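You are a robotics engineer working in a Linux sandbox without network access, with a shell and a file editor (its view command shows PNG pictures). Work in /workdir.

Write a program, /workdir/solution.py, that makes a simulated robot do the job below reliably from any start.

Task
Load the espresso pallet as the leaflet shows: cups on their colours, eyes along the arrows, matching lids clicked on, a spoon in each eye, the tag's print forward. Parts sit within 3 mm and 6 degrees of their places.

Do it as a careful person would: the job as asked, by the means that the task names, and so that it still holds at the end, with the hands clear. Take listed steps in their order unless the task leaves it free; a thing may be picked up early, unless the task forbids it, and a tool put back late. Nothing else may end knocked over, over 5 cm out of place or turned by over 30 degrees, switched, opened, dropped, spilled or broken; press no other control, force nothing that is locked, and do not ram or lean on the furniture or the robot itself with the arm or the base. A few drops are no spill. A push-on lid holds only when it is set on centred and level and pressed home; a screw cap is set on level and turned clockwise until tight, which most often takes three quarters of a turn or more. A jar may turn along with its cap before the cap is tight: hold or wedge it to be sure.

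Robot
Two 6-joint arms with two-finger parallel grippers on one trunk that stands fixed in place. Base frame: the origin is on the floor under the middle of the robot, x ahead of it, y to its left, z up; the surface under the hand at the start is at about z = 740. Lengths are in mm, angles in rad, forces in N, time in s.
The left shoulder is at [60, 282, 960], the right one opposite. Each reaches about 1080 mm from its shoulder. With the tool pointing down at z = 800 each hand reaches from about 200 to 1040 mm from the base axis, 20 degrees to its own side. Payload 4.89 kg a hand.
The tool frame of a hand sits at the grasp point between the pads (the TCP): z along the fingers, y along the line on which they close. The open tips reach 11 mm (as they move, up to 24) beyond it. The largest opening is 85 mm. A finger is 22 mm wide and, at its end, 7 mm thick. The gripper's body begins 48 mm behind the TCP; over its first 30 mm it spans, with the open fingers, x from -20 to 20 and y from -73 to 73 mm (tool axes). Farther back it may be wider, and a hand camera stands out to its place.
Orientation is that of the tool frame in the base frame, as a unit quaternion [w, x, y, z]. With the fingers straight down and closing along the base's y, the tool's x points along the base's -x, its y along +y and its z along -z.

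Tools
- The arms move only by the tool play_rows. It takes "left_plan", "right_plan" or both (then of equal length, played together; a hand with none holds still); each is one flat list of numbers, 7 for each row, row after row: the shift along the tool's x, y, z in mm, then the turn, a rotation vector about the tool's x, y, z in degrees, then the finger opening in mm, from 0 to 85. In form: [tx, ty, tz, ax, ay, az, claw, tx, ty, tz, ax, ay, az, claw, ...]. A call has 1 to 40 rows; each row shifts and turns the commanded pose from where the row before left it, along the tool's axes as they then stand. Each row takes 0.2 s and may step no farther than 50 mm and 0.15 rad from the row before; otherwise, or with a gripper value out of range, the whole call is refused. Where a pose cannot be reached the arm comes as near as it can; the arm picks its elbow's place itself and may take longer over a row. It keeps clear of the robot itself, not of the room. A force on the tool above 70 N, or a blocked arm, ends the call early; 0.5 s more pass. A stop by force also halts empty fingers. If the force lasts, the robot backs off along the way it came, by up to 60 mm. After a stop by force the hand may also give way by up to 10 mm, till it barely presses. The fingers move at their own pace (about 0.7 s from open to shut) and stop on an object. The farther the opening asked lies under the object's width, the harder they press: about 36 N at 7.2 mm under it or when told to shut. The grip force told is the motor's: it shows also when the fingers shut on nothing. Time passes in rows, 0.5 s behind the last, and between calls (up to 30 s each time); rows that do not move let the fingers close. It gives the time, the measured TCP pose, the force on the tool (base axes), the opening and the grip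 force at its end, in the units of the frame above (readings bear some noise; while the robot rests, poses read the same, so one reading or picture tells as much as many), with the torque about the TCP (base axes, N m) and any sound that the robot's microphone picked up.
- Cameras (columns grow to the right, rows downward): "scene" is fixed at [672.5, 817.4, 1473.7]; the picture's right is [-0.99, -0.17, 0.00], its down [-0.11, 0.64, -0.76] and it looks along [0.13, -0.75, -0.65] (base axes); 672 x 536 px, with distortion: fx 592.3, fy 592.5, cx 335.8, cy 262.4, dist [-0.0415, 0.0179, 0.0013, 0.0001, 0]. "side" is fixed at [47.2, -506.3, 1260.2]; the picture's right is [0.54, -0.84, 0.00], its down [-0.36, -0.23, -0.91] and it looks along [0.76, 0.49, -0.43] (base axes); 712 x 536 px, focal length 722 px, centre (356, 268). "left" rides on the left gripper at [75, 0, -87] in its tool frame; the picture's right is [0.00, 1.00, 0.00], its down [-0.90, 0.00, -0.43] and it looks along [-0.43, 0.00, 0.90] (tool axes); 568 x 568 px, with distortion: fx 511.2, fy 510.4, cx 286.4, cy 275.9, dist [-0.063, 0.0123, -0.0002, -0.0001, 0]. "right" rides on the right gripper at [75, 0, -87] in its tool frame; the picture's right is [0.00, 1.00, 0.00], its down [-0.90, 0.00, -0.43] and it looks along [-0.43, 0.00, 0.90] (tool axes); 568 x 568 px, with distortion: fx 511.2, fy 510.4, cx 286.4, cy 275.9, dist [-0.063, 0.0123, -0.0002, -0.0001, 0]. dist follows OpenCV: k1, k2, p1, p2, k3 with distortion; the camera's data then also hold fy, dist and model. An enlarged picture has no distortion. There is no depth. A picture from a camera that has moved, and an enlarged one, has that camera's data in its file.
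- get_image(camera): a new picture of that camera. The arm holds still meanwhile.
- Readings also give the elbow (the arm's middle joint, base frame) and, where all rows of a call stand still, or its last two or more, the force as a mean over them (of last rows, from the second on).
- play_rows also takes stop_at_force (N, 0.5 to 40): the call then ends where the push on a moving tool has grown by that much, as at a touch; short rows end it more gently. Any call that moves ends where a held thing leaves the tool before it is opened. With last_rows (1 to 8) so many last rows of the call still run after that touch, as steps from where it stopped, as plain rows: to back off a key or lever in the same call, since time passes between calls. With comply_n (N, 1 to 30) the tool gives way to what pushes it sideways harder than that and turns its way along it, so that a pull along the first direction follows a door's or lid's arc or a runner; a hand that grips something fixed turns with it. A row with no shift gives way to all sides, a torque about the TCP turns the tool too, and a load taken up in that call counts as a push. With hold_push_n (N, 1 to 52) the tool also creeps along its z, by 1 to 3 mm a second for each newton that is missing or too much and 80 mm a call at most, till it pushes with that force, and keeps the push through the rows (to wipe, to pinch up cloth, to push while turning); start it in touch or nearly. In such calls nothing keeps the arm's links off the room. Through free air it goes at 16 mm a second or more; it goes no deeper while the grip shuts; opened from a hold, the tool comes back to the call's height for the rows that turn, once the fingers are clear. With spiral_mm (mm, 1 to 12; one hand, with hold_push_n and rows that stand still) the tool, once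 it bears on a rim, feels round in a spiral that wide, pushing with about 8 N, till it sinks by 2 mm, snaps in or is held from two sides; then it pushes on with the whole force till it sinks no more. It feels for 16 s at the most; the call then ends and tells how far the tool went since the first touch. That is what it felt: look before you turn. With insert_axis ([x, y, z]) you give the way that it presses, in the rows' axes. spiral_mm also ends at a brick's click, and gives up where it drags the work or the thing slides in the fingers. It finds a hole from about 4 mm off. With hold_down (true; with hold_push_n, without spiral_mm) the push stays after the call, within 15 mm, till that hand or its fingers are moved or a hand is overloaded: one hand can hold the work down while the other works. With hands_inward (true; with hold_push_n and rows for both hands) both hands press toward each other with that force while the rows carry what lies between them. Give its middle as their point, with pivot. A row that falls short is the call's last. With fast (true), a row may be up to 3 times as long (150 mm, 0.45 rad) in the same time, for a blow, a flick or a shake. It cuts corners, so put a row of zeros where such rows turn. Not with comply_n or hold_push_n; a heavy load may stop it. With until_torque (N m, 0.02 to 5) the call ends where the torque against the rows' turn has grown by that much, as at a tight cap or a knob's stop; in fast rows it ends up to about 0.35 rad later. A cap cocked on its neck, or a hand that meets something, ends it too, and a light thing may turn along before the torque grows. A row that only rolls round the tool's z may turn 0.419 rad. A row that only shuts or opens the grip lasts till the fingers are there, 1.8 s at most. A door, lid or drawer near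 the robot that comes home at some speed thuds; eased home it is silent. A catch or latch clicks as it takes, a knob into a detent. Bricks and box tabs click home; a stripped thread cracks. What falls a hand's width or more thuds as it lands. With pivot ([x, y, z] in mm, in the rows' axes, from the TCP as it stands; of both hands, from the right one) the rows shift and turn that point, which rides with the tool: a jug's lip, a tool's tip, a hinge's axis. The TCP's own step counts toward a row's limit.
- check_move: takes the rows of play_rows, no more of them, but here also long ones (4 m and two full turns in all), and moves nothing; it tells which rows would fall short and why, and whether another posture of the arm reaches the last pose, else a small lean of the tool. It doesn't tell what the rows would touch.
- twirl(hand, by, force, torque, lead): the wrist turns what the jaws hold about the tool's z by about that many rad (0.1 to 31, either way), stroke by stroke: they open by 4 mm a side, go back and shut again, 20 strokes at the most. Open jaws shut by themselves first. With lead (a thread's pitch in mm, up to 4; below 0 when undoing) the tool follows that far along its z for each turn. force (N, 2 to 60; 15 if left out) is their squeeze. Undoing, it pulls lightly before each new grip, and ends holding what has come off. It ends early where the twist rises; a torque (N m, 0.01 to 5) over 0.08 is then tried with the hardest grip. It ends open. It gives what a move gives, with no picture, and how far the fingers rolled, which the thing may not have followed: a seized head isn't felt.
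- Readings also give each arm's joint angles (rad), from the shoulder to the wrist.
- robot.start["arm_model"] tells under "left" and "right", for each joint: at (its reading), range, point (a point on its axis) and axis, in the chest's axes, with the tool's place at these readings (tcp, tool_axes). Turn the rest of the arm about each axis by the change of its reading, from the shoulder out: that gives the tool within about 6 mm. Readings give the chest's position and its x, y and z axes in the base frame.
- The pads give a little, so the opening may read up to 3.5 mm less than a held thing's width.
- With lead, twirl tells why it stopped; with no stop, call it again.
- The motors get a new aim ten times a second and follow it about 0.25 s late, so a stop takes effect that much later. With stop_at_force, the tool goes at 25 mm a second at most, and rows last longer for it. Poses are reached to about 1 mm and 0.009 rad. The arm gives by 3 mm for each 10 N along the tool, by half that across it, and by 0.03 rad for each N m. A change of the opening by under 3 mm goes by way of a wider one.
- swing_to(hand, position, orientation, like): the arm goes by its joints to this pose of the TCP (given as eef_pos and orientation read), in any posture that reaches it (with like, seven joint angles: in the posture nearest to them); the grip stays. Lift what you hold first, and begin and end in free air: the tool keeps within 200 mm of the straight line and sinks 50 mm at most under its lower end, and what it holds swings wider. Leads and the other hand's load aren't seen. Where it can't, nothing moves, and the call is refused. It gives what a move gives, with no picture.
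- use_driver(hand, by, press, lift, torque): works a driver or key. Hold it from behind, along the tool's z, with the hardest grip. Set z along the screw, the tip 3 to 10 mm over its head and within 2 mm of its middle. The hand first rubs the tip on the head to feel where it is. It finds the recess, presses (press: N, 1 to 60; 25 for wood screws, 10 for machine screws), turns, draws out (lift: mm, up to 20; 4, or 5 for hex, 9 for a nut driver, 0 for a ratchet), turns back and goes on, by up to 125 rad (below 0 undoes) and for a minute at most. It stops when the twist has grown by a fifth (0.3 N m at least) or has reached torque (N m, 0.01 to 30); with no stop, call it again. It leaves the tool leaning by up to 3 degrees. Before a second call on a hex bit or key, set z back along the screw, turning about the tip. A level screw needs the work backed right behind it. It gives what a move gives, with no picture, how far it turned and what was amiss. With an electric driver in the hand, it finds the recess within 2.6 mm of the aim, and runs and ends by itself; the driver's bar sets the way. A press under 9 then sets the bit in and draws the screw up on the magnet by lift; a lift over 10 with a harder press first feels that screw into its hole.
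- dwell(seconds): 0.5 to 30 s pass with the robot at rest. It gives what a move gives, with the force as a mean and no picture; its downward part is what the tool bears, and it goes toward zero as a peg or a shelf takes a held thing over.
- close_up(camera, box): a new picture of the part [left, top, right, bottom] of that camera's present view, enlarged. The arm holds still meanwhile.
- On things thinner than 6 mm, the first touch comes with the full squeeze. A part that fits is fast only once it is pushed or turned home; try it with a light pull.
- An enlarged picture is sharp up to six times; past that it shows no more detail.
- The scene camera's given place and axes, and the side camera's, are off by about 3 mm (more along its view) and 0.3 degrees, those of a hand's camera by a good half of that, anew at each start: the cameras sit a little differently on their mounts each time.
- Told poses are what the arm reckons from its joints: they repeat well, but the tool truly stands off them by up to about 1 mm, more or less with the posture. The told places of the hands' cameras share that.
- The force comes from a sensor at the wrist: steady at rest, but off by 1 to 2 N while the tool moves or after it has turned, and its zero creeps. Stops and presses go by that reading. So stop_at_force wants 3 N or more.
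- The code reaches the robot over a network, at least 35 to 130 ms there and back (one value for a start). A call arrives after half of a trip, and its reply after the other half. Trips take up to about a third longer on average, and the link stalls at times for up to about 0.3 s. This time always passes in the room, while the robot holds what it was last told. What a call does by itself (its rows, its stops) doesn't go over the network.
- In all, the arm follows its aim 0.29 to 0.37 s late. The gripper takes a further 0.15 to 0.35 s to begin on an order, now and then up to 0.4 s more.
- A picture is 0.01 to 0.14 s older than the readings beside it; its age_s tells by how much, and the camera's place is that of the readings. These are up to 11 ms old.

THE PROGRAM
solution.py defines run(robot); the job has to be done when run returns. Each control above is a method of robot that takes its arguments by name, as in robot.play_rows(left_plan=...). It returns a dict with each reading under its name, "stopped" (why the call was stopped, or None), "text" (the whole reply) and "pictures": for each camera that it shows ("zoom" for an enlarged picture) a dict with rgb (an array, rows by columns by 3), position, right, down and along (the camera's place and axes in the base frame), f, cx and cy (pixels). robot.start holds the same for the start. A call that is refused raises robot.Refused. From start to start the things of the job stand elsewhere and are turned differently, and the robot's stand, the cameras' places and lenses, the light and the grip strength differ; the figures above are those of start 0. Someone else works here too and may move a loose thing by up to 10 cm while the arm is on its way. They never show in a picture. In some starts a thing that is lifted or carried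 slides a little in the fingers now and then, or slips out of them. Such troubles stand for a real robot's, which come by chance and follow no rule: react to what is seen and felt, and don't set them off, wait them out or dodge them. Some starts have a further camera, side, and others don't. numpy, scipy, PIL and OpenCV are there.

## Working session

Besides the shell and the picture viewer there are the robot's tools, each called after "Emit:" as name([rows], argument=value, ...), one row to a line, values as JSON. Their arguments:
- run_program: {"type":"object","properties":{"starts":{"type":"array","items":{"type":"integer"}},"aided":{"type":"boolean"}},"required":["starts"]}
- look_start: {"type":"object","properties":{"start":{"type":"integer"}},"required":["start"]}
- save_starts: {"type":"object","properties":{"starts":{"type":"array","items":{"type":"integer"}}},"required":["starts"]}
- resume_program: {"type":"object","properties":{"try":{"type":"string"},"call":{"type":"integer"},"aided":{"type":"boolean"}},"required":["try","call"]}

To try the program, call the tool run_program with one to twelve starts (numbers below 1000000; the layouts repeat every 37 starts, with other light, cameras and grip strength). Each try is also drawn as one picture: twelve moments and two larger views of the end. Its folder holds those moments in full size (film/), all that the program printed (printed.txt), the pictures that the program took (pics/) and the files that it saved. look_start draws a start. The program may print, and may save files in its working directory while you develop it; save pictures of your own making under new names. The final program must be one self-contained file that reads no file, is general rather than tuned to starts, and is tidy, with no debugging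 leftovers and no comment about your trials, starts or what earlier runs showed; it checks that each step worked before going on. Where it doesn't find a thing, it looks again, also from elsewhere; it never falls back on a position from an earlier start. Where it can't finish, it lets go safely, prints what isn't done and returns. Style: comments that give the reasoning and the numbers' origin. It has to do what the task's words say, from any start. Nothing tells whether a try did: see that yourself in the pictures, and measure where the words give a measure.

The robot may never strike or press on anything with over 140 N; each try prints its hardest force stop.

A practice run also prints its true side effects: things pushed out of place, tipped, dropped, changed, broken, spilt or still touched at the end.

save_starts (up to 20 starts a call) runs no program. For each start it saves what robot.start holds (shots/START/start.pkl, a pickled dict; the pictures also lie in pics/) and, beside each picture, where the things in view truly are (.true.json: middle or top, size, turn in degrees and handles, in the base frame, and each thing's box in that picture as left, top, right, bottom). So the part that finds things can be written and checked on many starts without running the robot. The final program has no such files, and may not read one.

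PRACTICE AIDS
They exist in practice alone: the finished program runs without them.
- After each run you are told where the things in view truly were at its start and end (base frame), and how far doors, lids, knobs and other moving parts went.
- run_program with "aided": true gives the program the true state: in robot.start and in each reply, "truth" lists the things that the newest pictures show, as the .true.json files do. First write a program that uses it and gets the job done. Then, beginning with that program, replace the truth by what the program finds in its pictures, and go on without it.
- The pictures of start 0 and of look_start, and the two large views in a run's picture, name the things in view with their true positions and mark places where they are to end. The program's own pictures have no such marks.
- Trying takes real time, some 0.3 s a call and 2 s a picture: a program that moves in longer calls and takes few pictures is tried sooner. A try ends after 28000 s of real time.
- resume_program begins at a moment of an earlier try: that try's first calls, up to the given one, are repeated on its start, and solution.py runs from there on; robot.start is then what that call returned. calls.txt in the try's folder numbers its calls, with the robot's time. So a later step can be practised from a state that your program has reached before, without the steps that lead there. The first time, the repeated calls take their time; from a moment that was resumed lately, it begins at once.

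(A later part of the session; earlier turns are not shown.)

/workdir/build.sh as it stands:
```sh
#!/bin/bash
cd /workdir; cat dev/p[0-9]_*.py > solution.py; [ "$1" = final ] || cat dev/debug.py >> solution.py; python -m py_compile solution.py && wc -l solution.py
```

```bash
cd /workdir && sed -n 400,712p dev/p6_acting.py; cat dev/debug.py
```

```text
            taker.set_claw(0)
            taker.part, taker.grip = part, grip
            if not taker.holds():
                taker.part = None
                raise Setback("the other hand missed it")
            giver.part = None
        finally:
            empty = taker if giver.part else giver
            empty.set_claw(empty.grip.opening if empty is giver else grip.opening)
            empty.play([backed(empty.aim, STAND_OFF)], step=20)

    def measure_hold(self, view, arm):
        """See how the part really sits between the fingers. The pads centre it across them."""
        part, held = arm.part, view.tool @ inv(arm.grip.tool)
        doubt = {"cup": [3, 0.6, 2, 2, 5, 2], "lid": [3, 0.4, 2, 1, 4, 1],
                 "spoon": [0.1, 0.3, 0, 0.7, 0, 0], "tag": [1.5, 0.3, 1.5, 0.7, 3, 2]}[part.kind]
        if abs(arm.grip.tool[2, 2]) < 0.7 and part.kind in FALLEN:
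            doubt = [3, 0.3, 2, 2, 3, 1]
        frame, share = refit(view, part, held, doubt, 3.5, axes=view.tool)
        if share < 0.6:
            # It may have slid: search farther.
            slid = refit(view, part, held, np.multiply(doubt, [3, 1, 4, 1, 3, 1]), 10, axes=view.tool)
            frame, share = slid if slid[1] > share + 0.08 else (frame, share)
        if part.kind == "cup":
            turned, seen = turn_to_eye(view, frame, ())
            if seen:
                frame, part.eye_seen = turned, True
        arm.grip = arm.grip._replace(tool=inv(frame) @ view.tool)
        return part.solids(frame)

    def aim_at(self, view, part, move, held):
        """A move's end as this view has it. It shows the part too, so the camera's errors cancel."""
        bench = self.bench
        if part.kind == "spoon":
            return raised(in_slot(view, bench, part, move.end, held), move.final * DROP["spoon"])
        if not move.final:
            return move.end
        if part.kind == "lid":
            cup = bench.cups[part.colour]
            others = bench.obstacles(cup) + held
            frame, share, count = fit(view, cup_outline(cup.colour), cup.frame,
                                      [1.5, 1.5, 0, 0, 0, 0], 3, own=SHAPES["cup"], others=others)
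            # A leaning hand's lid may hide the whole cup; then the pallet has to do.
            if count > 25 and share > 0.4:
                turned, seen = turn_to_eye(view, frame, others, range(-30, 31, 3))
                if seen and abs(heading(inv(bench.goals(cup)[0]) @ turned)) > 5:
                    cup.frame = turned
                    raise Setback("its cup has been turned")
                return frame @ inv(cup.frame) @ move.end
            if count > 60 and share < 0.25:
                cup.lose()
                raise Setback("its cup isn't in its place")
        return fit_pallet(view, bench, bench.loose_solids() + held) @ inv(bench.pallet) @ move.end

    def carry(self, arm, move):
        """Bring the held part over the end of its move. Gives that end as it is seen from there."""
        part = arm.part
        self.approach(arm, move.end @ arm.grip.tool, HOVER - 10)
        view = arm.look()
        end = self.aim_at(view, part, move, self.measure_hold(view, arm))
        tool = end @ arm.grip.tool
        _, _, elbow, _, _, roll = posture(arm.side, tool)
        if (length(rotation_vector(inv(arm.aim) @ tool)) > 0.2 or elbow < 0.2 or abs(roll) > 3.03
                or np.isinf(crowding(self.bench, part, end, arm.hand, arm.grip,
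                                     self.bench.obstacles(part), 2.4))):
            raise Setback("it sits otherwise in the hand than it seemed")
        return end

    def put_down(self, arm, end):
        """Lower a cup or lid till it all but stands; pressed down, it would twist as it is let go."""
        tool = raised(end @ arm.grip.tool, 0.5)
        arm.play([arm.lag() @ raised(tool, 24)])
        left = arm.lower(tool, 4, slowly=4)
        # A lying cup may come to rest early on an eye that is hidden beneath it.
        if left > (5 if tilt(end) < 40 else 22):
            arm.play([raised(tool, HOVER - 10)])
            raise Setback("it met something on its way down")
        if arm.reading["stopped"]:
            arm.play([raised(arm.aim, 1.2)])

    def press_lid(self, arm, end):
        """Set the lid on its cup and press till it clicks, or till it slides in the fingers.

        It rests 2 mm above its seat and clicks at 11 to 16 N; the grip bears 11 to 25 N. If it
        is 1 mm or more off the middle, its skirt lands on the rim, 8 mm up.
        """
        tool = end @ arm.grip.tool
        arm.play([arm.lag() @ raised(tool, 18)])
        arm.snapped = False
        arm.lower(raised(tool, 2), 3, slowly=8)
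        zero = arm.wrench()
        for _ in range(16):
            arm.play([raised(arm.aim, -3.5)], step=1.8)
            force, torque = arm.wrench() - zero
            above = arm.measured()[2, 3] - tool[2, 3]
            if arm.snapped or above < -3.5 or (force[2] > 21 and above < 4):
                arm.part.clicked = arm.snapped
                return arm.ease()
            if force[2] > 21:
                break
            if force[2] > 3 and above > 5:
                # The torque tells on which side it has landed; that is the way to the middle.
                contact = arm.measured()[:3, 3] + 1000 * np.cross(force, torque) / (force @ force)
                way = unit((contact - end[:3, 3])[:2])
                lifted = raised(arm.aim, above + 3 + tool[2, 3] - arm.aim[2, 3])
                arm.play([lifted, shift(*way, 0) @ lifted])
        arm.play([raised(tool, HOVER - 10)], step=10)
        raise Setback("it doesn't go over the rim")

    def press_home(self, lid):
        """Press a lid that sits on its cup with the shut fingers, which needs no friction."""
        hand, press = plan_press(self.bench, lid)
        arm, tool = self.arms[hand], lid.frame @ press
        self.approach(arm, tool, HOVER, 0)
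        arm.snapped = False
        arm.lower(raised(tool, 2), 3)
        zero = arm.wrench()[0, 2]
        for _ in range(12):
            if not arm.snapped and arm.wrench()[0, 2] - zero < 28:
                arm.play([raised(arm.aim, -3)], step=1.5)
        # A lid that bears 28 N at the height of its seat was home already.
        seat = self.bench.goals(lid)[0] @ press
        lid.clicked = arm.snapped or abs(arm.measured()[2, 3] - seat[2, 3]) < 1
        lid.pressed = True
        arm.play([raised(tool, HOVER)], 70, step=15)
        self.inspect(arm.look(), lid)

    def insert(self, arm, move, end):
        """Thread a spoon or the tag into its slot, aiming anew from just above the mouth."""
        part = arm.part
        depth = SLOT.high[2] if part.kind == "tag" else SPOON_HANG - move.final * DROP["spoon"]
        # A cup would tip under a push on its eye; the other slots are firm and may rub a little.
        force = 3 if part.kind == "spoon" and move.final else 7
        # The tag's black edge doesn't show against the slot's mouth, so it is looked at higher up.
        rise = depth + (6 if part.kind == "spoon" else 26)
        # One picture can't tell a slide along the fingers from a slide or a turn across them, so
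        # later tries feel to either side.
        for aside in (0, 0, 2.2, -2.2, 4.4, -4.4, 6.6, -6.6):
            arm.play([arm.lag() @ raised(end @ arm.grip.tool, rise + more) for more in (6, 0)], step=15)
            view = arm.look(end[:3, 3] + (rise + 6) * Z, 100)
            held = self.measure_hold(view, arm)
            end = self.aim_at(view, part, move, held)
            tool = end @ shift(aside, 0, 0) @ arm.grip.tool
            arm.reach(raised(tool, depth + 3))
            if arm.lower(raised(tool, depth - 5), force, slowly=9) < 1.5:
                if arm.lower(tool, force + 4, slowly=1) < depth / 2:
                    return end
        raise Setback("it doesn't go into its slot")

    def true_up(self, arm):
        """Lid and spoon may turn the light cup. Turn it back by the spoon that is in its eye."""
        bench, spoon = self.bench, arm.part
        for _ in range(3):
            view = arm.look()
            held = spoon.solids(view.tool @ inv(arm.grip.tool))
            cup, seen = see_eye(view, bench, spoon.colour, held)
            place = fit_pallet(view, bench, bench.loose_solids() + held) @ ring_place(spoon.colour)
            off = apply(inv(place) @ cup, EYE_SLOT * X)[1]
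            if not seen or abs(off) < 1.2:
                return
            arm.reach(pose(-np.clip(off, -4, 4) * place[:3, 1]) @ arm.measured())

    def release(self, arm, end):
        part, opening = arm.part, arm.grip.opening
        arm.part = None
        part.frame = end
        self.bench.tried.clear()
        arm.set_claw(opening if part.kind != "spoon" else 12)
        arm.play([raised(arm.aim, HOVER)], step=15)

    def set_aside(self, arm):
        """Put the held part down on a free spot, turned as it is."""
        part, frame = arm.part, arm.aim @ inv(arm.grip.tool)
        if part.kind == "tag" and tilt(frame) > 160:
            # On its head it can't be passed on, so it is let go aslant and falls flat.
            frame = frame @ turn(Y, 25)
        ends = [self.bench.set_down(part.kind, pose(spot - frame[:3, 3]) @ frame)
                for spot in self.bench.free_spots(part)]
        if not ends:
            raise Setback("there is no free spot for it")
        end = min(ends, key=lambda end: strain(arm.side, end @ arm.grip.tool))
        self.travel(arm, raised(end @ arm.grip.tool, HOVER - 10))
        self.put_down(arm, end)
        self.release(arm, end)
        if part.kind in FALLEN:
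            part.lose()

    def advance(self, part):
        """Make one move with a part, to its place or to a stop on the way, and look at it."""
        arm = next((arm for arm in self.arms.values() if arm.part), None)
        if arm is None:
            self.locate(part)
            if self.in_place(part):
                return
            if part.kind in FALLEN and tilt(part.frame) > 35:
                return self.pick_up(part)
            on_cup = part.kind == "lid" and np.less(self.bench.misfit(part), (5.5, 6)).all()
            if on_cup and not part.pressed:
                return self.press_home(part)
            move = self.pick(part)
            arm = self.arms[move.hand]
        elif arm.part is not part:
            return self.set_aside(arm)
        else:
            move = plan_move(self.bench, part, arm.aim @ inv(arm.grip.tool), (arm.hand, arm.grip))
            if move is None:
                return self.hand_over(arm) if part.kind in FALLEN else self.set_aside(arm)
        end = self.carry(arm, move)
        if part.kind in ("spoon", "tag"):
            end = raised(self.insert(arm, move, end), -move.final * DROP.get(part.kind, 0))
            if part.kind == "spoon" and move.final:
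                self.true_up(arm)
        elif part.kind == "lid" and move.final:
            self.press_lid(arm, end)
        else:
            self.put_down(arm, end)
        self.release(arm, end)
        arm.set_claw(70)
        if part.kind == "lid" and tilt(end) > 40:
            # It has tipped over, out of this camera's sight.
            return part.lose()
        self.inspect(arm.look(), part)

    def in_place(self, part):
        """Whether it was last seen in its place, with a margin on the task's 3 mm and 6 degrees."""
        far, turned = self.bench.misfit(part)
        if part.kind == "cup":
            return far < 2.2 and turned < 3 and part.eye_seen
        return far < 3 and turned < 4.5 and (part.clicked or part.kind != "lid")

    def recover(self):
        """After a setback: note what has slipped out, and lift the hands clear of the work."""
        for arm in self.arms.values():
            if arm.part and not arm.holds():
                part, arm.part = arm.part, None
                part.last, part.eye_seen = arm.aim[:3, 3] * (1, 1, 0) + PLATE_HEIGHT * Z, False
                arm.set_claw(arm.grip.opening)
            if arm.aim[2, 3] < PLATE_HEIGHT + 110:
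                arm.play([within_reach(arm.side, raised(arm.aim, 40))], step=15)

    def open_steps(self):
        """The parts that aren't in their places, in the leaflet's order."""
        bench = self.bench
        order = [parts[colour] for row in (("blue", "orange"), ("red", "yellow"))
                 for parts in (bench.cups, bench.lids) for colour in row]
        return [part for part in order + bench.spoons + [bench.tag] if not self.in_place(part)]

    def load(self):
        """Work on the first open step till none is left."""
        troubled = False
        while parts := self.open_steps():
            parts[0].tries += 1
            if parts[0].tries > MOST_TRIES:
                raise Setback(f"the {parts[0]} can't be brought to its place")
            try:
                if troubled:
                    self.recover()
                troubled = False
                self.advance(parts[0])
            except Setback as why:
                print(f"{parts[0]}: {why}; trying again")
                troubled = True

    def review(self):
        """Look the loaded pallet over, since a later step may have upset an earlier one."""
        bench = self.bench
        unseen = [*bench.lids.values(), *bench.spoons, bench.tag]
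        for y, aside in ((60, -30), (-60, 30), (0, 0), (70, 40), (-70, -40)):
            view = self.view_of(apply(bench.pallet, (-10, y, 45)), 260, 25, aside)
            unseen = [part for part in unseen if refit(view, part, part.frame, [2, 2, 1, 1, 1, 1], 3,
                                                       bench.obstacles(part))[1] < 0.45]
            if not unseen:
                return
        for part in unseen:
            part.lose()

    def do(self):
        self.find_bench()
        self.search()
        self.load()
        self.review()
        self.load()

    def let_go(self, arm):
        """Put down what a hand still holds: on a free spot, or else on what is below it."""
        try:
            self.set_aside(arm)
        except Setback:
            if arm.holds():
                arm.lower(raised(arm.aim, PLATE_HEIGHT + TABLE_TOP - arm.aim[2, 3]), 3)
            arm.part = None
            arm.set_claw(arm.grip.opening)
            arm.play([raised(arm.aim, HOVER)], step=15)

    def withdraw(self):
        """Leave the bench with empty hands, whatever has gone before."""
        with contextlib.suppress(Setback):
            self.recover()
        for arm in self.arms.values():
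            with contextlib.suppress(Setback):
                if arm.part:
                    self.let_go(arm)
                self.travel(arm, arm.rest)


def run(robot):
    job = Job(robot)
    try:
        job.do()
    except Setback as why:
        missing = ", ".join(map(str, job.open_steps())) if job.bench else "all parts"
        print(f"Not done: {why}. Still to be loaded: {missing}.")
    job.withdraw()


# ================================================================ DEBUG (development only)
import pickle, time, traceback
np.set_printoptions(precision=1, suppress=True, linewidth=200)
LOG = open("log.txt", "w")
STATE = {"call": 0, "t": 0.0, "truth": [], "ctx": [], "views": []}
def note(*a):
    LOG.write(f"[{STATE['call']:3d} {STATE['t']:5.1f}] " + " ".join(str(x) for x in a) + "\n"); LOG.flush()
def brief(f):
    return "None" if f is None else f"{f[:3, 3]} h{heading(f):.1f} T{tilt(f):.1f}"
class Spy:
    def __init__(self, robot):
        self._r, self.start, self.Refused = robot, robot.start, robot.Refused
    def __getattr__(self, name):
        def call(**k):
            rep = getattr(self._r, name)(**k)
            STATE["call"] += 1; STATE["t"] = rep.get("t", STATE["t"])
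            if "truth" in rep and rep.get("pictures"): STATE["truth"] = rep["truth"]
            if name == "play_rows":
                h = "left" if "left_plan" in k else "right"
                rows = np.array(k[h + "_plan"]).reshape(-1, 7)
                opts = {a: b for a, b in k.items() if not a.endswith("_plan")}
                note("   play", h[0], len(rows), "claw", rows[-1, 6], opts or "", "->", np.array(rep[h + "_eef_pos"]), "Tq", np.array(rep[h + "_wrist_torque"]) * 100, "w", rep[h + "_width"], "F", np.array(rep[h + "_wrist_force"]), (rep["stopped"] or "")[:110], ("HEARD " + rep["heard"]) if "heard" in rep else "")
            return rep
        return call
TN = {"cup": "espresso cup", "lid": "espresso lid", "spoon": "tasting spoon", "tag": "batch tag"}
def versus(kind, f):
    if f is None: return ""
    c = apply(f, (9, 0, 31) if kind == "cup" else MIDDLES[kind])
    ts = [t for t in STATE["truth"] if t["name"] == TN[kind]]
    if not ts: return ""
    t = min(ts, key=lambda t: length(np.array(t["centre"]) - c))
    off = {"cup": 0, "lid": 0, "spoon": 90, "tag": 90}[kind]
    return f"| err {c - t['centre']} yaw {(heading(f) - t['yaw'] - off + 180) % 360 - 180:.1f} trueT {t['tilt']}"
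def wrap(cls, name, after=None, before=None):
    old = getattr(cls, name)
    def new(self, *a, **k):
        if before: before(self, *a, **k)
        r = old(self, *a, **k)
        if after: after(self, r, *a, **k)
        return r
    setattr(cls, name, new)
def looked(self, view, *a, **k):
    view.call = STATE["call"]
    b = STATE["job"].bench
    STATE["views"].append(dict(call=STATE["call"], hand=self.hand, opening=min(self.width(), 85), mount=self.mount, zoom=bool(a), truth=STATE["truth"], held=self.part and (str(self.part), self.grip),
        bench=b and dict(pallet=b.pallet, leaflet=b.leaflet, parts={str(p): dict(vars(p)) for p in b.parts})))
    if self.part: STATE["views"][-1]["held"] = (str(self.part), tuple(self.grip))
    pickle.dump(STATE["views"], open("views.pkl", "wb"))
wrap(Arm, "look", looked)
wrap(Job, "__init__", lambda s, r, *a: (STATE.update(job=s), note("mounts", [x.mount[:3, 3] for x in s.arms.values()])))
wrap(Job, "find_bench", lambda s, r: note("pallet", brief(s.bench.pallet), "leaflet", brief(s.bench.leaflet)))
wrap(Job, "search", lambda s, r, *a: note("searched; missing", [str(p) for p in s.bench.parts if p.frame is None]))
wrap(Job, "track", lambda s, r, v, p: note("track", p, r, brief(p.frame), "eye" if p.eye_seen else "", "share %.2f" % STATE.get("share", 0), versus(p.kind, p.frame), "misfit", np.array(s.bench.misfit(p)) if s.bench.misfit(p)[0] < 20 else ""))
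wrap(Job, "plan", lambda s, r, p: note("PLAN", p, r[0].hand, "final" if r[0].final else "stop", brief(r[0].end), "lean %.0f/%.0f" % (180 - tilt(p.frame @ r[0].grip.tool), 180 - tilt(r[0].end @ r[0].grip.tool)), "cost", r[0].grip.cost))
def held_after(s, r, v, arm):
    f = v.tool @ inv(arm.grip.tool); d = inv(v.tool) @ f @ STATE["grip0"]
    m = np.array(MIDDLES[arm.part.kind]); mv = apply(inv(arm.grip.tool), m) - apply(inv(STATE["grip0"]), m)
    note("hold", arm.part, "moved", mv, np.degrees(rotation_vector(d)), "share %.2f" % STATE.get("share", 0), versus(arm.part.kind, f))
wrap(Job, "measure_hold", held_after, lambda s, v, arm: STATE.update(grip0=arm.grip.tool))
wrap(Job, "aim_at", lambda s, r, v, p, m, h: note("goal", p, "shift", (r - m.end)[:3, 3], "turn %.1f" % heading(r @ inv(m.end)), versus("cup", r @ inv(m.end) @ s.bench.cups[p.colour].frame) if p.kind in ("lid", "spoon") and m.final else ""))
wrap(Job, "inspect", lambda s, r, v, p: note("INSPECT", p, np.array(s.bench.misfit(p)), "ok" if s.in_place(p) else "NOT OK"))
wrap(Arm, "lower", lambda s, r, t, *a, **k: note("   lowered: off", (s.measured() - t)[:3, 3], "lag before", STATE["lag"]), lambda s, *a, **k: STATE.update(lag=(s.measured() - s.aim)[:3, 3]))
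wrap(Job, "hand_over", lambda s, r, a: note("HANDED", s.other(a).part, "w", s.other(a).width()))
def spy_on(name, show):
    old = globals()[name]
    def new(*a, **k):
        t0 = time.process_time(); r = old(*a, **k); note(name, show(r, *a), "cpu %.1f" % (time.process_time() - t0)); return r
    globals()[name] = new
spy_on("spot_fallen", lambda r, v, b, p, pts: f"{p} {r[0]:.2f} {brief(r[1])} {versus(p.kind, r[1])}")
spy_on("refind_fallen", lambda r, v, b, p: f"{p} {r[0]:.2f} {brief(r[1])} {versus(p.kind, r[1])}")
spy_on("plan_floor_grip", lambda r, *a: r and (r[0], *r[1], *r[2:]))
spy_on("plan_meeting", lambda r, *a: r and brief(r[0]))
spy_on("see_offered", lambda r, v, p, t, g: f"share {r[1]:.2f} moved {brief(g.tool @ inv(t) @ r[0])} {versus(p.kind, r[0])}")
spy_on("camera_mount", lambda r, *a: f"{r[0]:.2f} {r[1][:3, 3]}")
spy_on("see_eye", lambda r, v, b, c, *a: f"{r[1]} {brief(r[0])} {versus('cup', r[0])}")
_refit = refit
def refit(*a, **k):
    r = _refit(*a, **k); STATE["share"] = r[1]; return r
_print = print
def print(*a):
    note("PRINT", *a)
    if a != STATE.get("said"): _print(f"[{STATE['call']}]", *[str(x).replace("; trying again", "")[:90] for x in a])
    STATE["said"] = a
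STATES = []
def snapshot(job):
    b = job.bench
    if b is None: return
    STATES.append(dict(call=STATE["call"], mounts={h: a.mount for h, a in job.arms.items()}, pallet=b.pallet, leaflet=b.leaflet, parts={str(p): dict(vars(p)) for p in b.parts}))
    pickle.dump(STATES, open("states.pkl", "wb"))
wrap(Job, "recover", lambda s, r, *a: snapshot(s))
def before_advance(s, p):
    if STATE.get("cur") is not p: snapshot(s); note("LOAD", p)
    STATE["cur"] = p
wrap(Job, "advance", None, before_advance)
SKIP = set()
_open, _load = Job.open_steps, Job.load
Job.open_steps = lambda s: [p for p in _open(s) if p not in SKIP and not (p.kind in ("lid", "spoon") and s.bench.cups[p.colour] in SKIP)]
def load(self):
    while True:
        try:
            return _load(self)
        except Setback as why:
            print("FAILED", why); SKIP.add(self.open_steps()[0]); self.withdraw()
Job.load = load
_review = Job.review
def review(self):
    if SKIP: return
    global refit
    old = refit
    def refit(v, p, *a, **k):
        r = old(v, p, *a, **k); note("review", p, "%.2f" % r[1]); return r
    try: _review(self)
    finally: refit = old
Job.review = review
_run = run
def run(robot):
    try:
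        _run(Spy(robot))
    except Exception:
        note(traceback.format_exc()); raise
    finally:
        _print("calls", STATE["call"], "t", STATE["t"], "cpu", round(time.process_time()))
```

```bash
cd /workdir && ./build.sh && cp -r dev dev_bak2
```

```text
2515 solution.py
```

Emit:
run_program(starts=[162,129,130,131,132,134,141,147,148,151,156,157], aided=true)

```text
start 162: the program ran to its end; ended at 580 s after 314 calls; force stops 0; side effects: none; picture: runs/030_start162/film.png
truly, at the start (base frame, mm): espresso cup middle [615.0, 251.0, 771.0], turned 84.0 degrees; tasting spoon middle [715.0, -15.0, 787.0], turned -90.0 degrees; espresso cup middle [1014.0, 375.0, 759.0], turned 75.0 degrees; tasting spoon middle [715.0, -65.0, 787.0], turned -90.0 degrees; espresso cup middle [712.0, 429.0, 779.0], turned 166.0 degrees; tasting spoon middle [715.0, -115.0, 787.0], turned -90.0 degrees; espresso cup middle [828.0, 294.0, 779.0], turned -14.0 degrees; tasting spoon middle [715.0, -165.0, 787.0], turned -90.0 degrees; batch tag middle [700.0, 335.0, 766.0], turned -90.0 degrees; espresso lid middle [650.0, -265.0, 747.0], turned 150.0 degrees; espresso lid middle [867.0, -38.0, 755.0], turned -169.0 degrees; espresso lid middle [871.0, -232.0, 753.0], turned 77.0 degrees; espresso lid middle [643.0, 96.0, 752.0], turned 31.0 degrees; espresso pallet middle [815.0, 115.0, 765.0], turned -90.0 degrees; cup set board middle [800.0, 115.0, 768.0], turned -90.0 degrees
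truly, at the end (base frame, mm): espresso cup middle [872.0, 169.0, 799.0], turned 91.0 degrees; tasting spoon middle [871.0, 198.0, 809.0], turned 90.0 degrees; espresso cup middle [871.0, 63.0, 799.0], turned -91.0 degrees; tasting spoon middle [781.0, 198.0, 809.0], turned 90.0 degrees; espresso cup middle [781.0, 169.0, 799.0], turned 91.0 degrees; tasting spoon middle [870.0, 33.0, 809.0], turned -95.0 degrees; espresso cup middle [780.0, 61.0, 799.0], turned -90.0 degrees; tasting spoon middle [780.0, 32.0, 809.0], turned -90.0 degrees; batch tag middle [720.0, 115.0, 786.0], turned -90.0 degrees; espresso lid middle [872.0, 160.0, 829.0], turned -163.0 degrees; espresso lid middle [871.0, 71.0, 829.0], turned -140.0 degrees; espresso lid middle [781.0, 161.0, 829.0], turned -160.0 degrees; espresso lid middle [781.0, 70.0, 829.0], turned 14.0 degrees
calls 314 t 579.6 cpu 59

start 129: the program ran to its end; ended at 556 s after 289 calls; force stops 0; side effects: none; picture: runs/030_start129/film.png
truly, at the start (base frame, mm): espresso cup middle [626.0, 213.0, 771.0], turned 160.0 degrees; tasting spoon middle [715.0, -15.0, 787.0], turned -90.0 degrees; espresso cup middle [858.0, 412.0, 779.0], turned -170.0 degrees; tasting spoon middle [715.0, -65.0, 787.0], turned -90.0 degrees; espresso cup middle [741.0, 428.0, 779.0], turned 12.0 degrees; tasting spoon middle [715.0, -115.0, 787.0], turned -90.0 degrees; espresso cup middle [638.0, 403.0, 771.0], turned 75.0 degrees; tasting spoon middle [715.0, -165.0, 787.0], turned -90.0 degrees; batch tag middle [700.0, 335.0, 766.0], turned -90.0 degrees; espresso lid middle [920.0, -172.0, 755.0], turned -100.0 degrees; espresso lid middle [625.0, -160.0, 747.0], turned 94.0 degrees; espresso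 lid middle [845.0, -56.0, 755.0], turned 88.0 degrees; espresso lid middle [879.0, -264.0, 747.0], turned 157.0 degrees; espresso pallet middle [815.0, 115.0, 765.0], turned -90.0 degrees; cup set board middle [800.0, 115.0, 768.0], turned -90.0 degrees
truly, at the end (base frame, mm): espresso cup middle [871.0, 168.0, 799.0], turned 90.0 degrees; tasting spoon middle [871.0, 198.0, 809.0], turned 88.0 degrees; espresso cup middle [871.0, 61.0, 799.0], turned -90.0 degrees; tasting spoon middle [781.0, 199.0, 809.0], turned 89.0 degrees; espresso cup middle [780.0, 169.0, 799.0], turned 90.0 degrees; tasting spoon middle [872.0, 31.0, 809.0], turned -90.0 degrees; espresso cup middle [781.0, 63.0, 799.0], turned -90.0 degrees; tasting spoon middle [781.0, 33.0, 809.0], turned -91.0 degrees; batch tag middle [720.0, 116.0, 786.0], turned -90.0 degrees; espresso lid middle [871.0, 159.0, 829.0], turned -71.0 degrees; espresso lid middle [871.0, 69.0, 829.0], turned 109.0 degrees; espresso lid middle [780.0, 161.0, 829.0], turned 103.0 degrees; espresso lid middle [781.0, 71.0, 829.0], turned -173.0 degrees
[243] yellow spoon: it slipped out as it was lifted
calls 289 t 555.8 cpu 53

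start 130: the program ran to its end; ended at 603 s after 308 calls; force stops 0; side effects: none; picture: runs/030_start130/film.png
truly, at the start (base frame, mm): espresso cup middle [624.0, 269.0, 771.0], turned -104.0 degrees; tasting spoon middle [715.0, -115.0, 787.0], turned -90.0 degrees; espresso cup middle [609.0, 146.0, 759.0], turned -110.0 degrees; tasting spoon middle [715.0, -165.0, 787.0], turned -90.0 degrees; espresso cup middle [824.0, 288.0, 779.0], turned -164.0 degrees; tasting spoon middle [715.0, -215.0, 787.0], turned -90.0 degrees; espresso cup middle [886.0, 180.0, 779.0], turned -180.0 degrees; tasting spoon middle [715.0, -265.0, 787.0], turned -90.0 degrees; batch tag middle [700.0, 235.0, 766.0], turned -90.0 degrees; espresso lid middle [892.0, -147.0, 755.0], turned 142.0 degrees; espresso lid middle [651.0, -269.0, 753.0], turned -115.0 degrees; espresso lid middle [623.0, -135.0, 747.0], turned 123.0 degrees; espresso lid middle [651.0, 47.0, 753.0], turned -15.0 degrees
truly, at the end (base frame, mm): espresso cup middle [872.0, 69.0, 799.0], turned 91.0 degrees; tasting spoon middle [872.0, 99.0, 809.0], turned 89.0 degrees; espresso cup middle [871.0, -39.0, 799.0], turned -91.0 degrees; tasting spoon middle [781.0, 98.0, 809.0], turned 89.0 degrees; espresso cup middle [781.0, 68.0, 799.0], turned 91.0 degrees; tasting spoon middle [870.0, -68.0, 809.0], turned -93.0 degrees; espresso cup middle [781.0, -37.0, 799.0], turned -89.0 degrees; tasting spoon middle [781.0, -67.0, 809.0], turned -90.0 degrees; batch tag middle [721.0, 15.0, 786.0], turned -90.0 degrees; espresso lid middle [872.0, 61.0, 829.0], turned 129.0 degrees; espresso lid middle [871.0, -30.0, 829.0], turned 113.0 degrees; espresso lid middle [781.0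, 60.0, 829.0], turned 138.0 degrees; espresso lid middle [781.0, -29.0, 829.0], turned 2.0 degrees
[125] red cup: it lies otherwise than it seemed
calls 308 t 603.0 cpu 57

start 131: the program ran to its end; ended at 593 s after 306 calls; force stops 0; side effects: none; picture: runs/030_start131/film.png
truly, at the start (base frame, mm): espresso cup middle [708.0, 84.0, 759.0], turned 85.0 degrees; tasting spoon middle [815.0, -215.0, 787.0], turned -90.0 degrees; espresso cup middle [856.0, 158.0, 779.0], turned -85.0 degrees; tasting spoon middle [815.0, -265.0, 787.0], turned -90.0 degrees; espresso cup middle [1006.0, 84.0, 779.0], turned 85.0 degrees; tasting spoon middle [815.0, -315.0, 787.0], turned -90.0 degrees; espresso cup middle [933.0, 294.0, 771.0], turned 29.0 degrees; tasting spoon middle [815.0, -365.0, 787.0], turned -90.0 degrees; batch tag middle [800.0, 135.0, 766.0], turned -90.0 degrees; espresso lid middle [999.0, -485.0, 747.0], turned -1.0 degrees; espresso lid middle [743.0, -246.0, 752.0], turned 40.0 degrees; espresso lid middle [795.0, -431.0, 753.0], turned -36.0 degrees; espresso lid middle [950.0, -256.0, 755.0], turned -96.0 degrees
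truly, at the end (base frame, mm): espresso cup middle [972.0, -30.0, 799.0], turned 89.0 degrees; tasting spoon middle [972.0, 0.0, 809.0], turned 88.0 degrees; espresso cup middle [971.0, -137.0, 799.0], turned -91.0 degrees; tasting spoon middle [882.0, -2.0, 809.0], turned 86.0 degrees; espresso cup middle [882.0, -32.0, 799.0], turned 89.0 degrees; tasting spoon middle [971.0, -167.0, 809.0], turned -91.0 degrees; espresso cup middle [882.0, -139.0, 799.0], turned -91.0 degrees; tasting spoon middle [881.0, -168.0, 809.0], turned -93.0 degrees; batch tag middle [820.0, -85.0, 786.0], turned -90.0 degrees; espresso lid middle [972.0, -39.0, 829.0], turned 58.0 degrees; espresso lid middle [971.0, -129.0, 829.0], turned -93.0 degrees; espresso lid middle [882.0, -40.0, 829.0], turned -7.0 degrees; espresso lid middle [882.0, -130.0, 829.0], turned -83.0 degrees
[142] red lid: stopped in row 9 (right hand): the held thing left the tool; the commanded pose i
calls 306 t 592.9 cpu 35

start 132: the program ran to its end; ended at 546 s after 267 calls; force stops 0; side effects: none; picture: runs/030_start132/film.png
truly, at the start (base frame, mm): espresso cup middle [863.0, 311.0, 759.0], turned 172.0 degrees; tasting spoon middle [715.0, -215.0, 787.0], turned -90.0 degrees; espresso cup middle [891.0, 101.0, 779.0], turned 172.0 degrees; tasting spoon middle [715.0, -265.0, 787.0], turned -90.0 degrees; espresso cup middle [719.0, 232.0, 779.0], turned -88.0 degrees; tasting spoon middle [715.0, -315.0, 787.0], turned -90.0 degrees; espresso cup middle [1018.0, 202.0, 771.0], turned 133.0 degrees; tasting spoon middle [715.0, -365.0, 787.0], turned -90.0 degrees; batch tag middle [700.0, 135.0, 766.0], turned -90.0 degrees; espresso lid middle [825.0, -275.0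, 755.0], turned 120.0 degrees; espresso lid middle [873.0, -477.0, 747.0], turned -81.0 degrees; espresso lid middle [636.0, -9.0, 751.0], turned 8.0 degrees; espresso lid middle [919.0, -242.0, 755.0], turned 155.0 degrees; espresso pallet middle [815.0, -85.0, 765.0], turned -90.0 degrees; cup set board middle [800.0, -85.0, 768.0], turned -90.0 degrees
truly, at the end (base frame, mm): espresso cup middle [871.0, -30.0, 799.0], turned 91.0 degrees; tasting spoon middle [871.0, 0.0, 809.0], turned 88.0 degrees; espresso cup middle [871.0, -137.0, 799.0], turned -90.0 degrees; tasting spoon middle [780.0, -2.0, 809.0], turned 91.0 degrees; espresso cup middle [781.0, -31.0, 799.0], turned 90.0 degrees; tasting spoon middle [870.0, -166.0, 809.0], turned -91.0 degrees; espresso cup middle [781.0, -137.0, 799.0], turned -90.0 degrees; tasting spoon middle [743.0, -272.0, 750.0], turned -100.0 degrees; batch tag middle [720.0, -85.0, 786.0], turned -90.0 degrees; espresso lid middle [871.0, -39.0, 829.0], turned 120.0 degrees; espresso lid middle [871.0, -129.0, 829.0], turned -45.0 degrees; espresso lid middle [781.0, -39.0, 829.0], turned -7.0 degrees; espresso lid middle [781.0, -129.0, 829.0], turned 170.0 degrees
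[237] yellow spoon: stopped in row 10 (right hand): the held thing left the tool; the commanded 
[242] yellow spoon: the fingers have no room where it lies
[243] FAILED the yellow spoon can't be brought to its place
calls 267 t 545.7 cpu 54

start 134: the program ran to its end; ended at 542 s after 282 calls; force stops 0; side effects: none; picture: runs/030_start134/film.png
truly, at the start (base frame, mm): espresso cup middle [820.0, 304.0, 779.0], turned 31.0 degrees; tasting spoon middle [765.0, -65.0, 787.0], turned -90.0 degrees; espresso cup middle [929.0, 245.0, 779.0], turned -66.0 degrees; tasting spoon middle [765.0, -115.0, 787.0], turned -90.0 degrees; espresso cup middle [824.0, 461.0, 759.0], turned 1.0 degrees; tasting spoon middle [765.0, -165.0, 787.0], turned -90.0 degrees; espresso cup middle [650.0, 278.0, 771.0], turned -92.0 degrees; tasting spoon middle [765.0, -215.0, 787.0], turned -90.0 degrees; batch tag middle [750.0, 285.0, 766.0], turned -90.0 degrees; espresso lid middle [857.0, -238.0, 755.0], turned -133.0 degrees; espresso lid middle [701.0, -52.0, 753.0], turned -39.0 degrees; espresso lid middle [839.0, -98.0, 755.0], turned -60.0 degrees; espresso lid middle [711.0, -297.0, 751.0], turned -75.0 degrees; espresso pallet middle [865.0, 65.0, 765.0], turned -90.0 degrees; cup set board middle [850.0, 65.0, 768.0], turned -90.0 degrees
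truly, at the end (base frame, mm): espresso cup middle [920.0, 119.0, 799.0], turned 90.0 degrees; tasting spoon middle [920.0, 149.0, 809.0], turned 90.0 degrees; espresso cup middle [920.0, 11.0, 799.0], turned -91.0 degrees; tasting spoon middle [832.0, 148.0, 809.0], turned 88.0 degrees; espresso cup middle [831.0, 119.0, 799.0], turned 89.0 degrees; tasting spoon middle [920.0, -18.0, 809.0], turned -89.0 degrees; espresso cup middle [831.0, 12.0, 799.0], turned -90.0 degrees; tasting spoon middle [831.0, -18.0, 809.0], turned -95.0 degrees; batch tag middle [770.0, 64.0, 786.0], turned -90.0 degrees; espresso lid middle [920.0, 110.0, 829.0], turned -118.0 degrees; espresso lid middle [920.0, 20.0, 829.0], turned 81.0 degrees; espresso lid middle [831.0, 110.0, 829.0], turned -151.0 degrees; espresso lid middle [831.0, 21.0, 829.0], turned 16.0 degrees
[19] blue cup: it lies otherwise than it seemed
calls 282 t 541.8 cpu 34

start 141: the program ran to its end; ended at 695 s after 342 calls; force stops 0; side effects: none; picture: runs/030_start141/film.png
truly, at the start (base frame, mm): espresso cup middle [626.0, 275.0, 771.0], turned -52.0 degrees; tasting spoon middle [715.0, -115.0, 787.0], turned -90.0 degrees; espresso cup middle [793.0, 435.0, 771.0], turned 50.0 degrees; tasting spoon middle [715.0, -165.0, 787.0], turned -90.0 degrees; espresso cup middle [996.0, 360.0, 760.0], turned 94.0 degrees; tasting spoon middle [715.0, -215.0, 787.0], turned -90.0 degrees; espresso cup middle [918.0, 205.0, 779.0], turned 55.0 degrees; tasting spoon middle [715.0, -265.0, 787.0], turned -90.0 degrees; batch tag middle [700.0, 235.0, 766.0], turned -90.0 degrees; espresso lid middle [909.0, -303.0, 755.0], turned 30.0 degrees; espresso lid middle [661.0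, -143.0, 755.0], turned 93.0 degrees; espresso lid middle [890.0, -150.0, 755.0], turned -90.0 degrees; espresso lid middle [645.0, -283.0, 752.0], turned -90.0 degrees; espresso pallet middle [815.0, 15.0, 765.0], turned -90.0 degrees
truly, at the end (base frame, mm): espresso cup middle [871.0, 69.0, 799.0], turned 90.0 degrees; tasting spoon middle [871.0, 99.0, 809.0], turned 90.0 degrees; espresso cup middle [872.0, -38.0, 799.0], turned -90.0 degrees; tasting spoon middle [781.0, 100.0, 809.0], turned 89.0 degrees; espresso cup middle [781.0, 70.0, 799.0], turned 91.0 degrees; tasting spoon middle [871.0, -67.0, 809.0], turned -91.0 degrees; espresso cup middle [780.0, -39.0, 799.0], turned -90.0 degrees; tasting spoon middle [779.0, -68.0, 809.0], turned -90.0 degrees; batch tag middle [721.0, 15.0, 786.0], turned -90.0 degrees; espresso lid middle [871.0, 61.0, 829.0], turned 62.0 degrees; espresso lid middle [872.0, -29.0, 829.0], turned 109.0 degrees; espresso lid middle [781.0, 61.0, 829.0], turned -73.0 degrees; espresso lid middle [780.0, -31.0, 829.0], turned -77.0 degrees
[96] red cup: stopped in row 1 (left hand): the held thing left the tool; the commanded pose is
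[178] blue spoon: stopped in row 22 (left hand): the held thing left the tool; the commanded pos
[311] tag: stopped in row 3 (left hand): the held thing left the tool; the commanded pose is now
calls 342 t 694.7 cpu 89

start 147: the program ran to its end; ended at 487 s after 265 calls; force stops 0; side effects: none; picture: runs/030_start147/film.png
truly, at the start (base frame, mm): espresso cup middle [602.0, 61.0, 766.0], turned -96.0 degrees; tasting spoon middle [715.0, -115.0, 787.0], turned -90.0 degrees; espresso cup middle [956.0, 355.0, 771.0], turned -113.0 degrees; tasting spoon middle [715.0, -165.0, 787.0], turned -90.0 degrees; espresso cup middle [612.0, 234.0, 771.0], turned 99.0 degrees; tasting spoon middle [715.0, -215.0, 787.0], turned -90.0 degrees; espresso cup middle [779.0, 177.0, 779.0], turned 149.0 degrees; tasting spoon middle [715.0, -265.0, 787.0], turned -90.0 degrees; batch tag middle [700.0, 235.0, 766.0], turned -90.0 degrees; espresso lid middle [960.0, -243.0, 752.0], turned -87.0 degrees; espresso lid middle [832.0, -400.0, 747.0], turned -98.0 degrees; espresso lid middle [677.0, -350.0, 751.0], turned -86.0 degrees; espresso lid middle [819.0, -141.0, 755.0], turned 12.0 degrees; espresso pallet middle [815.0, 15.0, 765.0], turned -90.0 degrees; cup set board middle [800.0, 15.0, 768.0], turned -90.0 degrees
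truly, at the end (base frame, mm): espresso cup middle [871.0, 68.0, 799.0], turned 89.0 degrees; tasting spoon middle [871.0, 97.0, 809.0], turned 90.0 degrees; espresso cup middle [871.0, -38.0, 799.0], turned -89.0 degrees; tasting spoon middle [780.0, 99.0, 809.0], turned 89.0 degrees; espresso cup middle [781.0, 69.0, 799.0], turned 91.0 degrees; tasting spoon middle [871.0, -67.0, 809.0], turned -90.0 degrees; espresso cup middle [781.0, -38.0, 799.0], turned -90.0 degrees; tasting spoon middle [781.0, -67.0, 809.0], turned -90.0 degrees; batch tag middle [720.0, 15.0, 786.0], turned -90.0 degrees; espresso lid middle [871.0, 59.0, 829.0], turned -59.0 degrees; espresso lid middle [871.0, -29.0, 829.0], turned -67.0 degrees; espresso lid middle [781.0, 60.0, 829.0], turned -25.0 degrees; espresso lid middle [781.0, -29.0, 829.0], turned 27.0 degrees
calls 265 t 486.5 cpu 30

start 148: the program ran to its end; ended at 568 s after 290 calls; force stops 0; side effects: none; picture: runs/030_start148/film.png
truly, at the start (base frame, mm): espresso cup middle [797.0, 398.0, 771.0], turned -79.0 degrees; tasting spoon middle [715.0, -115.0, 787.0], turned -90.0 degrees; espresso cup middle [597.0, 159.0, 754.0], turned 127.0 degrees; tasting spoon middle [715.0, -165.0, 787.0], turned -90.0 degrees; espresso cup middle [988.0, 308.0, 771.0], turned 163.0 degrees; tasting spoon middle [715.0, -215.0, 787.0], turned -90.0 degrees; espresso cup middle [884.0, 241.0, 779.0], turned 136.0 degrees; tasting spoon middle [715.0, -265.0, 787.0], turned -90.0 degrees; batch tag middle [700.0, 235.0, 766.0], turned -90.0 degrees; espresso lid middle [635.0, -303.0, 751.0], turned 93.0 degrees; espresso lid middle [891.0, -281.0, 755.0], turned -3.0 degrees; espresso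 lid middle [1019.0, -282.0, 747.0], turned -57.0 degrees; espresso lid middle [649.0, -43.0, 753.0], turned 170.0 degrees; espresso pallet middle [815.0, 15.0, 765.0], turned -90.0 degrees; cup set board middle [800.0, 15.0, 768.0], turned -90.0 degrees
truly, at the end (base frame, mm): espresso cup middle [871.0, 68.0, 799.0], turned 90.0 degrees; tasting spoon middle [871.0, 97.0, 809.0], turned 89.0 degrees; espresso cup middle [871.0, -37.0, 799.0], turned -90.0 degrees; tasting spoon middle [781.0, 98.0, 809.0], turned 89.0 degrees; espresso cup middle [781.0, 69.0, 799.0], turned 90.0 degrees; tasting spoon middle [870.0, -67.0, 809.0], turned -90.0 degrees; espresso cup middle [780.0, -40.0, 799.0], turned -90.0 degrees; tasting spoon middle [780.0, -69.0, 809.0], turned -89.0 degrees; batch tag middle [720.0, 16.0, 786.0], turned -90.0 degrees; espresso lid middle [871.0, 60.0, 829.0], turned 179.0 degrees; espresso lid middle [871.0, -29.0, 829.0], turned 26.0 degrees; espresso lid middle [781.0, 60.0, 829.0], turned -26.0 degrees; espresso lid middle [780.0, -31.0, 829.0], turned -174.0 degrees
[51] orange cup: it lies otherwise than it seemed
[140] red lid: it lies otherwise than it seemed
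calls 290 t 567.7 cpu 40

start 151: the program ran to its end; ended at 512 s after 279 calls; force stops 0; side effects: none; picture: runs/030_start151/film.png
truly, at the start (base frame, mm): espresso cup middle [754.0, 282.0, 779.0], turned 1.0 degrees; tasting spoon middle [715.0, -15.0, 787.0], turned -90.0 degrees; espresso cup middle [836.0, 476.0, 771.0], turned 140.0 degrees; tasting spoon middle [715.0, -65.0, 787.0], turned -90.0 degrees; espresso cup middle [715.0, 505.0, 765.0], turned 112.0 degrees; tasting spoon middle [715.0, -115.0, 787.0], turned -90.0 degrees; espresso cup middle [618.0, 318.0, 771.0], turned -96.0 degrees; tasting spoon middle [715.0, -165.0, 787.0], turned -90.0 degrees; batch tag middle [700.0, 335.0, 766.0], turned -90.0 degrees; espresso lid middle [904.0, -227.0, 753.0], turned 168.0 degrees; espresso lid middle [646.0, -204.0, 752.0], turned 27.0 degrees; espresso lid middle [882.0, -39.0, 755.0], turned 21.0 degrees; espresso lid middle [649.0, -45.0, 753.0], turned 11.0 degrees
truly, at the end (base frame, mm): espresso cup middle [871.0, 167.0, 799.0], turned 91.0 degrees; tasting spoon middle [870.0, 197.0, 809.0], turned 91.0 degrees; espresso cup middle [871.0, 61.0, 799.0], turned -90.0 degrees; tasting spoon middle [781.0, 196.0, 809.0], turned 90.0 degrees; espresso cup middle [781.0, 167.0, 799.0], turned 90.0 degrees; tasting spoon middle [871.0, 32.0, 809.0], turned -90.0 degrees; espresso cup middle [780.0, 61.0, 799.0], turned -89.0 degrees; tasting spoon middle [780.0, 31.0, 809.0], turned -90.0 degrees; batch tag middle [721.0, 114.0, 786.0], turned -90.0 degrees; espresso lid middle [871.0, 159.0, 829.0], turned -73.0 degrees; espresso lid middle [871.0, 70.0, 829.0], turned 132.0 degrees; espresso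 lid middle [781.0, 159.0, 829.0], turned 21.0 degrees; espresso lid middle [780.0, 70.0, 829.0], turned -3.0 degrees
calls 279 t 511.6 cpu 34

start 156: the program ran to its end; ended at 556 s after 298 calls; force stops 0; side effects: none; picture: runs/030_start156/film.png
truly, at the start (base frame, mm): espresso cup middle [868.0, 206.0, 779.0], turned 29.0 degrees; tasting spoon middle [715.0, -115.0, 787.0], turned -90.0 degrees; espresso cup middle [633.0, 288.0, 771.0], turned -135.0 degrees; tasting spoon middle [715.0, -165.0, 787.0], turned -90.0 degrees; espresso cup middle [739.0, 398.0, 759.0], turned 13.0 degrees; tasting spoon middle [715.0, -215.0, 787.0], turned -90.0 degrees; espresso cup middle [1007.0, 334.0, 771.0], turned 29.0 degrees; tasting spoon middle [715.0, -265.0, 787.0], turned -90.0 degrees; batch tag middle [700.0, 235.0, 766.0], turned -90.0 degrees; espresso lid middle [654.0, -111.0, 754.0], turned -83.0 degrees; espresso lid middle [850.0, -398.0, 747.0], turned -7.0 degrees; espresso lid middle [924.0, -162.0, 755.0], turned -14.0 degrees; espresso lid middle [742.0, -387.0, 747.0], turned 77.0 degrees; espresso pallet middle [815.0, 15.0, 765.0], turned -90.0 degrees; cup set board middle [800.0, 15.0, 768.0], turned -90.0 degrees
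truly, at the end (base frame, mm): espresso cup middle [871.0, 68.0, 799.0], turned 90.0 degrees; tasting spoon middle [871.0, 97.0, 809.0], turned 89.0 degrees; espresso cup middle [871.0, -38.0, 799.0], turned -90.0 degrees; tasting spoon middle [782.0, 98.0, 809.0], turned 90.0 degrees; espresso cup middle [782.0, 69.0, 799.0], turned 90.0 degrees; tasting spoon middle [870.0, -67.0, 809.0], turned -92.0 degrees; espresso cup middle [782.0, -40.0, 799.0], turned -90.0 degrees; tasting spoon middle [781.0, -69.0, 809.0], turned -90.0 degrees; batch tag middle [720.0, 15.0, 786.0], turned -90.0 degrees; espresso lid middle [871.0, 60.0, 829.0], turned 26.0 degrees; espresso lid middle [871.0, -29.0, 829.0], turned 47.0 degrees; espresso lid middle [781.0, 60.0, 829.0], turned 0.0 degrees; espresso lid middle [781.0, -31.0, 829.0], turned 107.0 degrees
[71] orange lid: it lies otherwise than it seemed
[251] yellow spoon: it slipped out as it was lifted
calls 298 t 556.3 cpu 39

start 157: the program ran to its end; ended at 755 s after 380 calls; force stops 0; side effects: none; picture: runs/030_start157/film.png
truly, at the start (base frame, mm): espresso cup middle [609.0, 327.0, 759.0], turned 86.0 degrees; tasting spoon middle [715.0, -65.0, 787.0], turned -90.0 degrees; espresso cup middle [890.0, 285.0, 779.0], turned 53.0 degrees; tasting spoon middle [715.0, -115.0, 787.0], turned -90.0 degrees; espresso cup middle [802.0, 454.0, 759.0], turned -6.0 degrees; tasting spoon middle [715.0, -165.0, 787.0], turned -90.0 degrees; espresso cup middle [925.0, 480.0, 771.0], turned -9.0 degrees; tasting spoon middle [715.0, -215.0, 787.0], turned -90.0 degrees; batch tag middle [700.0, 285.0, 766.0], turned -90.0 degrees; espresso lid middle [620.0, -105.0, 747.0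], turned -60.0 degrees; espresso lid middle [654.0, -300.0, 747.0], turned -41.0 degrees; espresso lid middle [767.0, -284.0, 752.0], turned -106.0 degrees; espresso lid middle [1035.0, -207.0, 747.0], turned -5.0 degrees; espresso pallet middle [815.0, 65.0, 765.0], turned -90.0 degrees; cup set board middle [800.0, 65.0, 768.0], turned -90.0 degrees
truly, at the end (base frame, mm): espresso cup middle [871.0, 119.0, 799.0], turned 90.0 degrees; tasting spoon middle [872.0, 148.0, 809.0], turned 88.0 degrees; espresso cup middle [871.0, 11.0, 799.0], turned -90.0 degrees; tasting spoon middle [781.0, 147.0, 809.0], turned 88.0 degrees; espresso cup middle [782.0, 118.0, 799.0], turned 91.0 degrees; tasting spoon middle [871.0, -18.0, 809.0], turned -90.0 degrees; espresso cup middle [781.0, 11.0, 799.0], turned -90.0 degrees; tasting spoon middle [782.0, -18.0, 809.0], turned -91.0 degrees; batch tag middle [720.0, 64.0, 786.0], turned -90.0 degrees; espresso lid middle [871.0, 111.0, 829.0], turned -45.0 degrees; espresso lid middle [871.0, 19.0, 829.0], turned -41.0 degrees; espresso lid middle [782.0, 109.0, 829.0], turned 1.0 degrees; espresso lid middle [781.0, 20.0, 829.0], turned 53.0 degrees
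[46] blue cup: it sits otherwise in the hand than it seemed
[55] blue cup: it lies otherwise than it seemed
[76] orange cup: it lies otherwise than it seemed
[169] red cup: stopped in row 3 (left hand): the held thing left the tool; the commanded pose is
[245] yellow lid: stopped in row 10 (right hand): the held thing left the tool; the commanded po
calls 380 t 754.7 cpu 75
```

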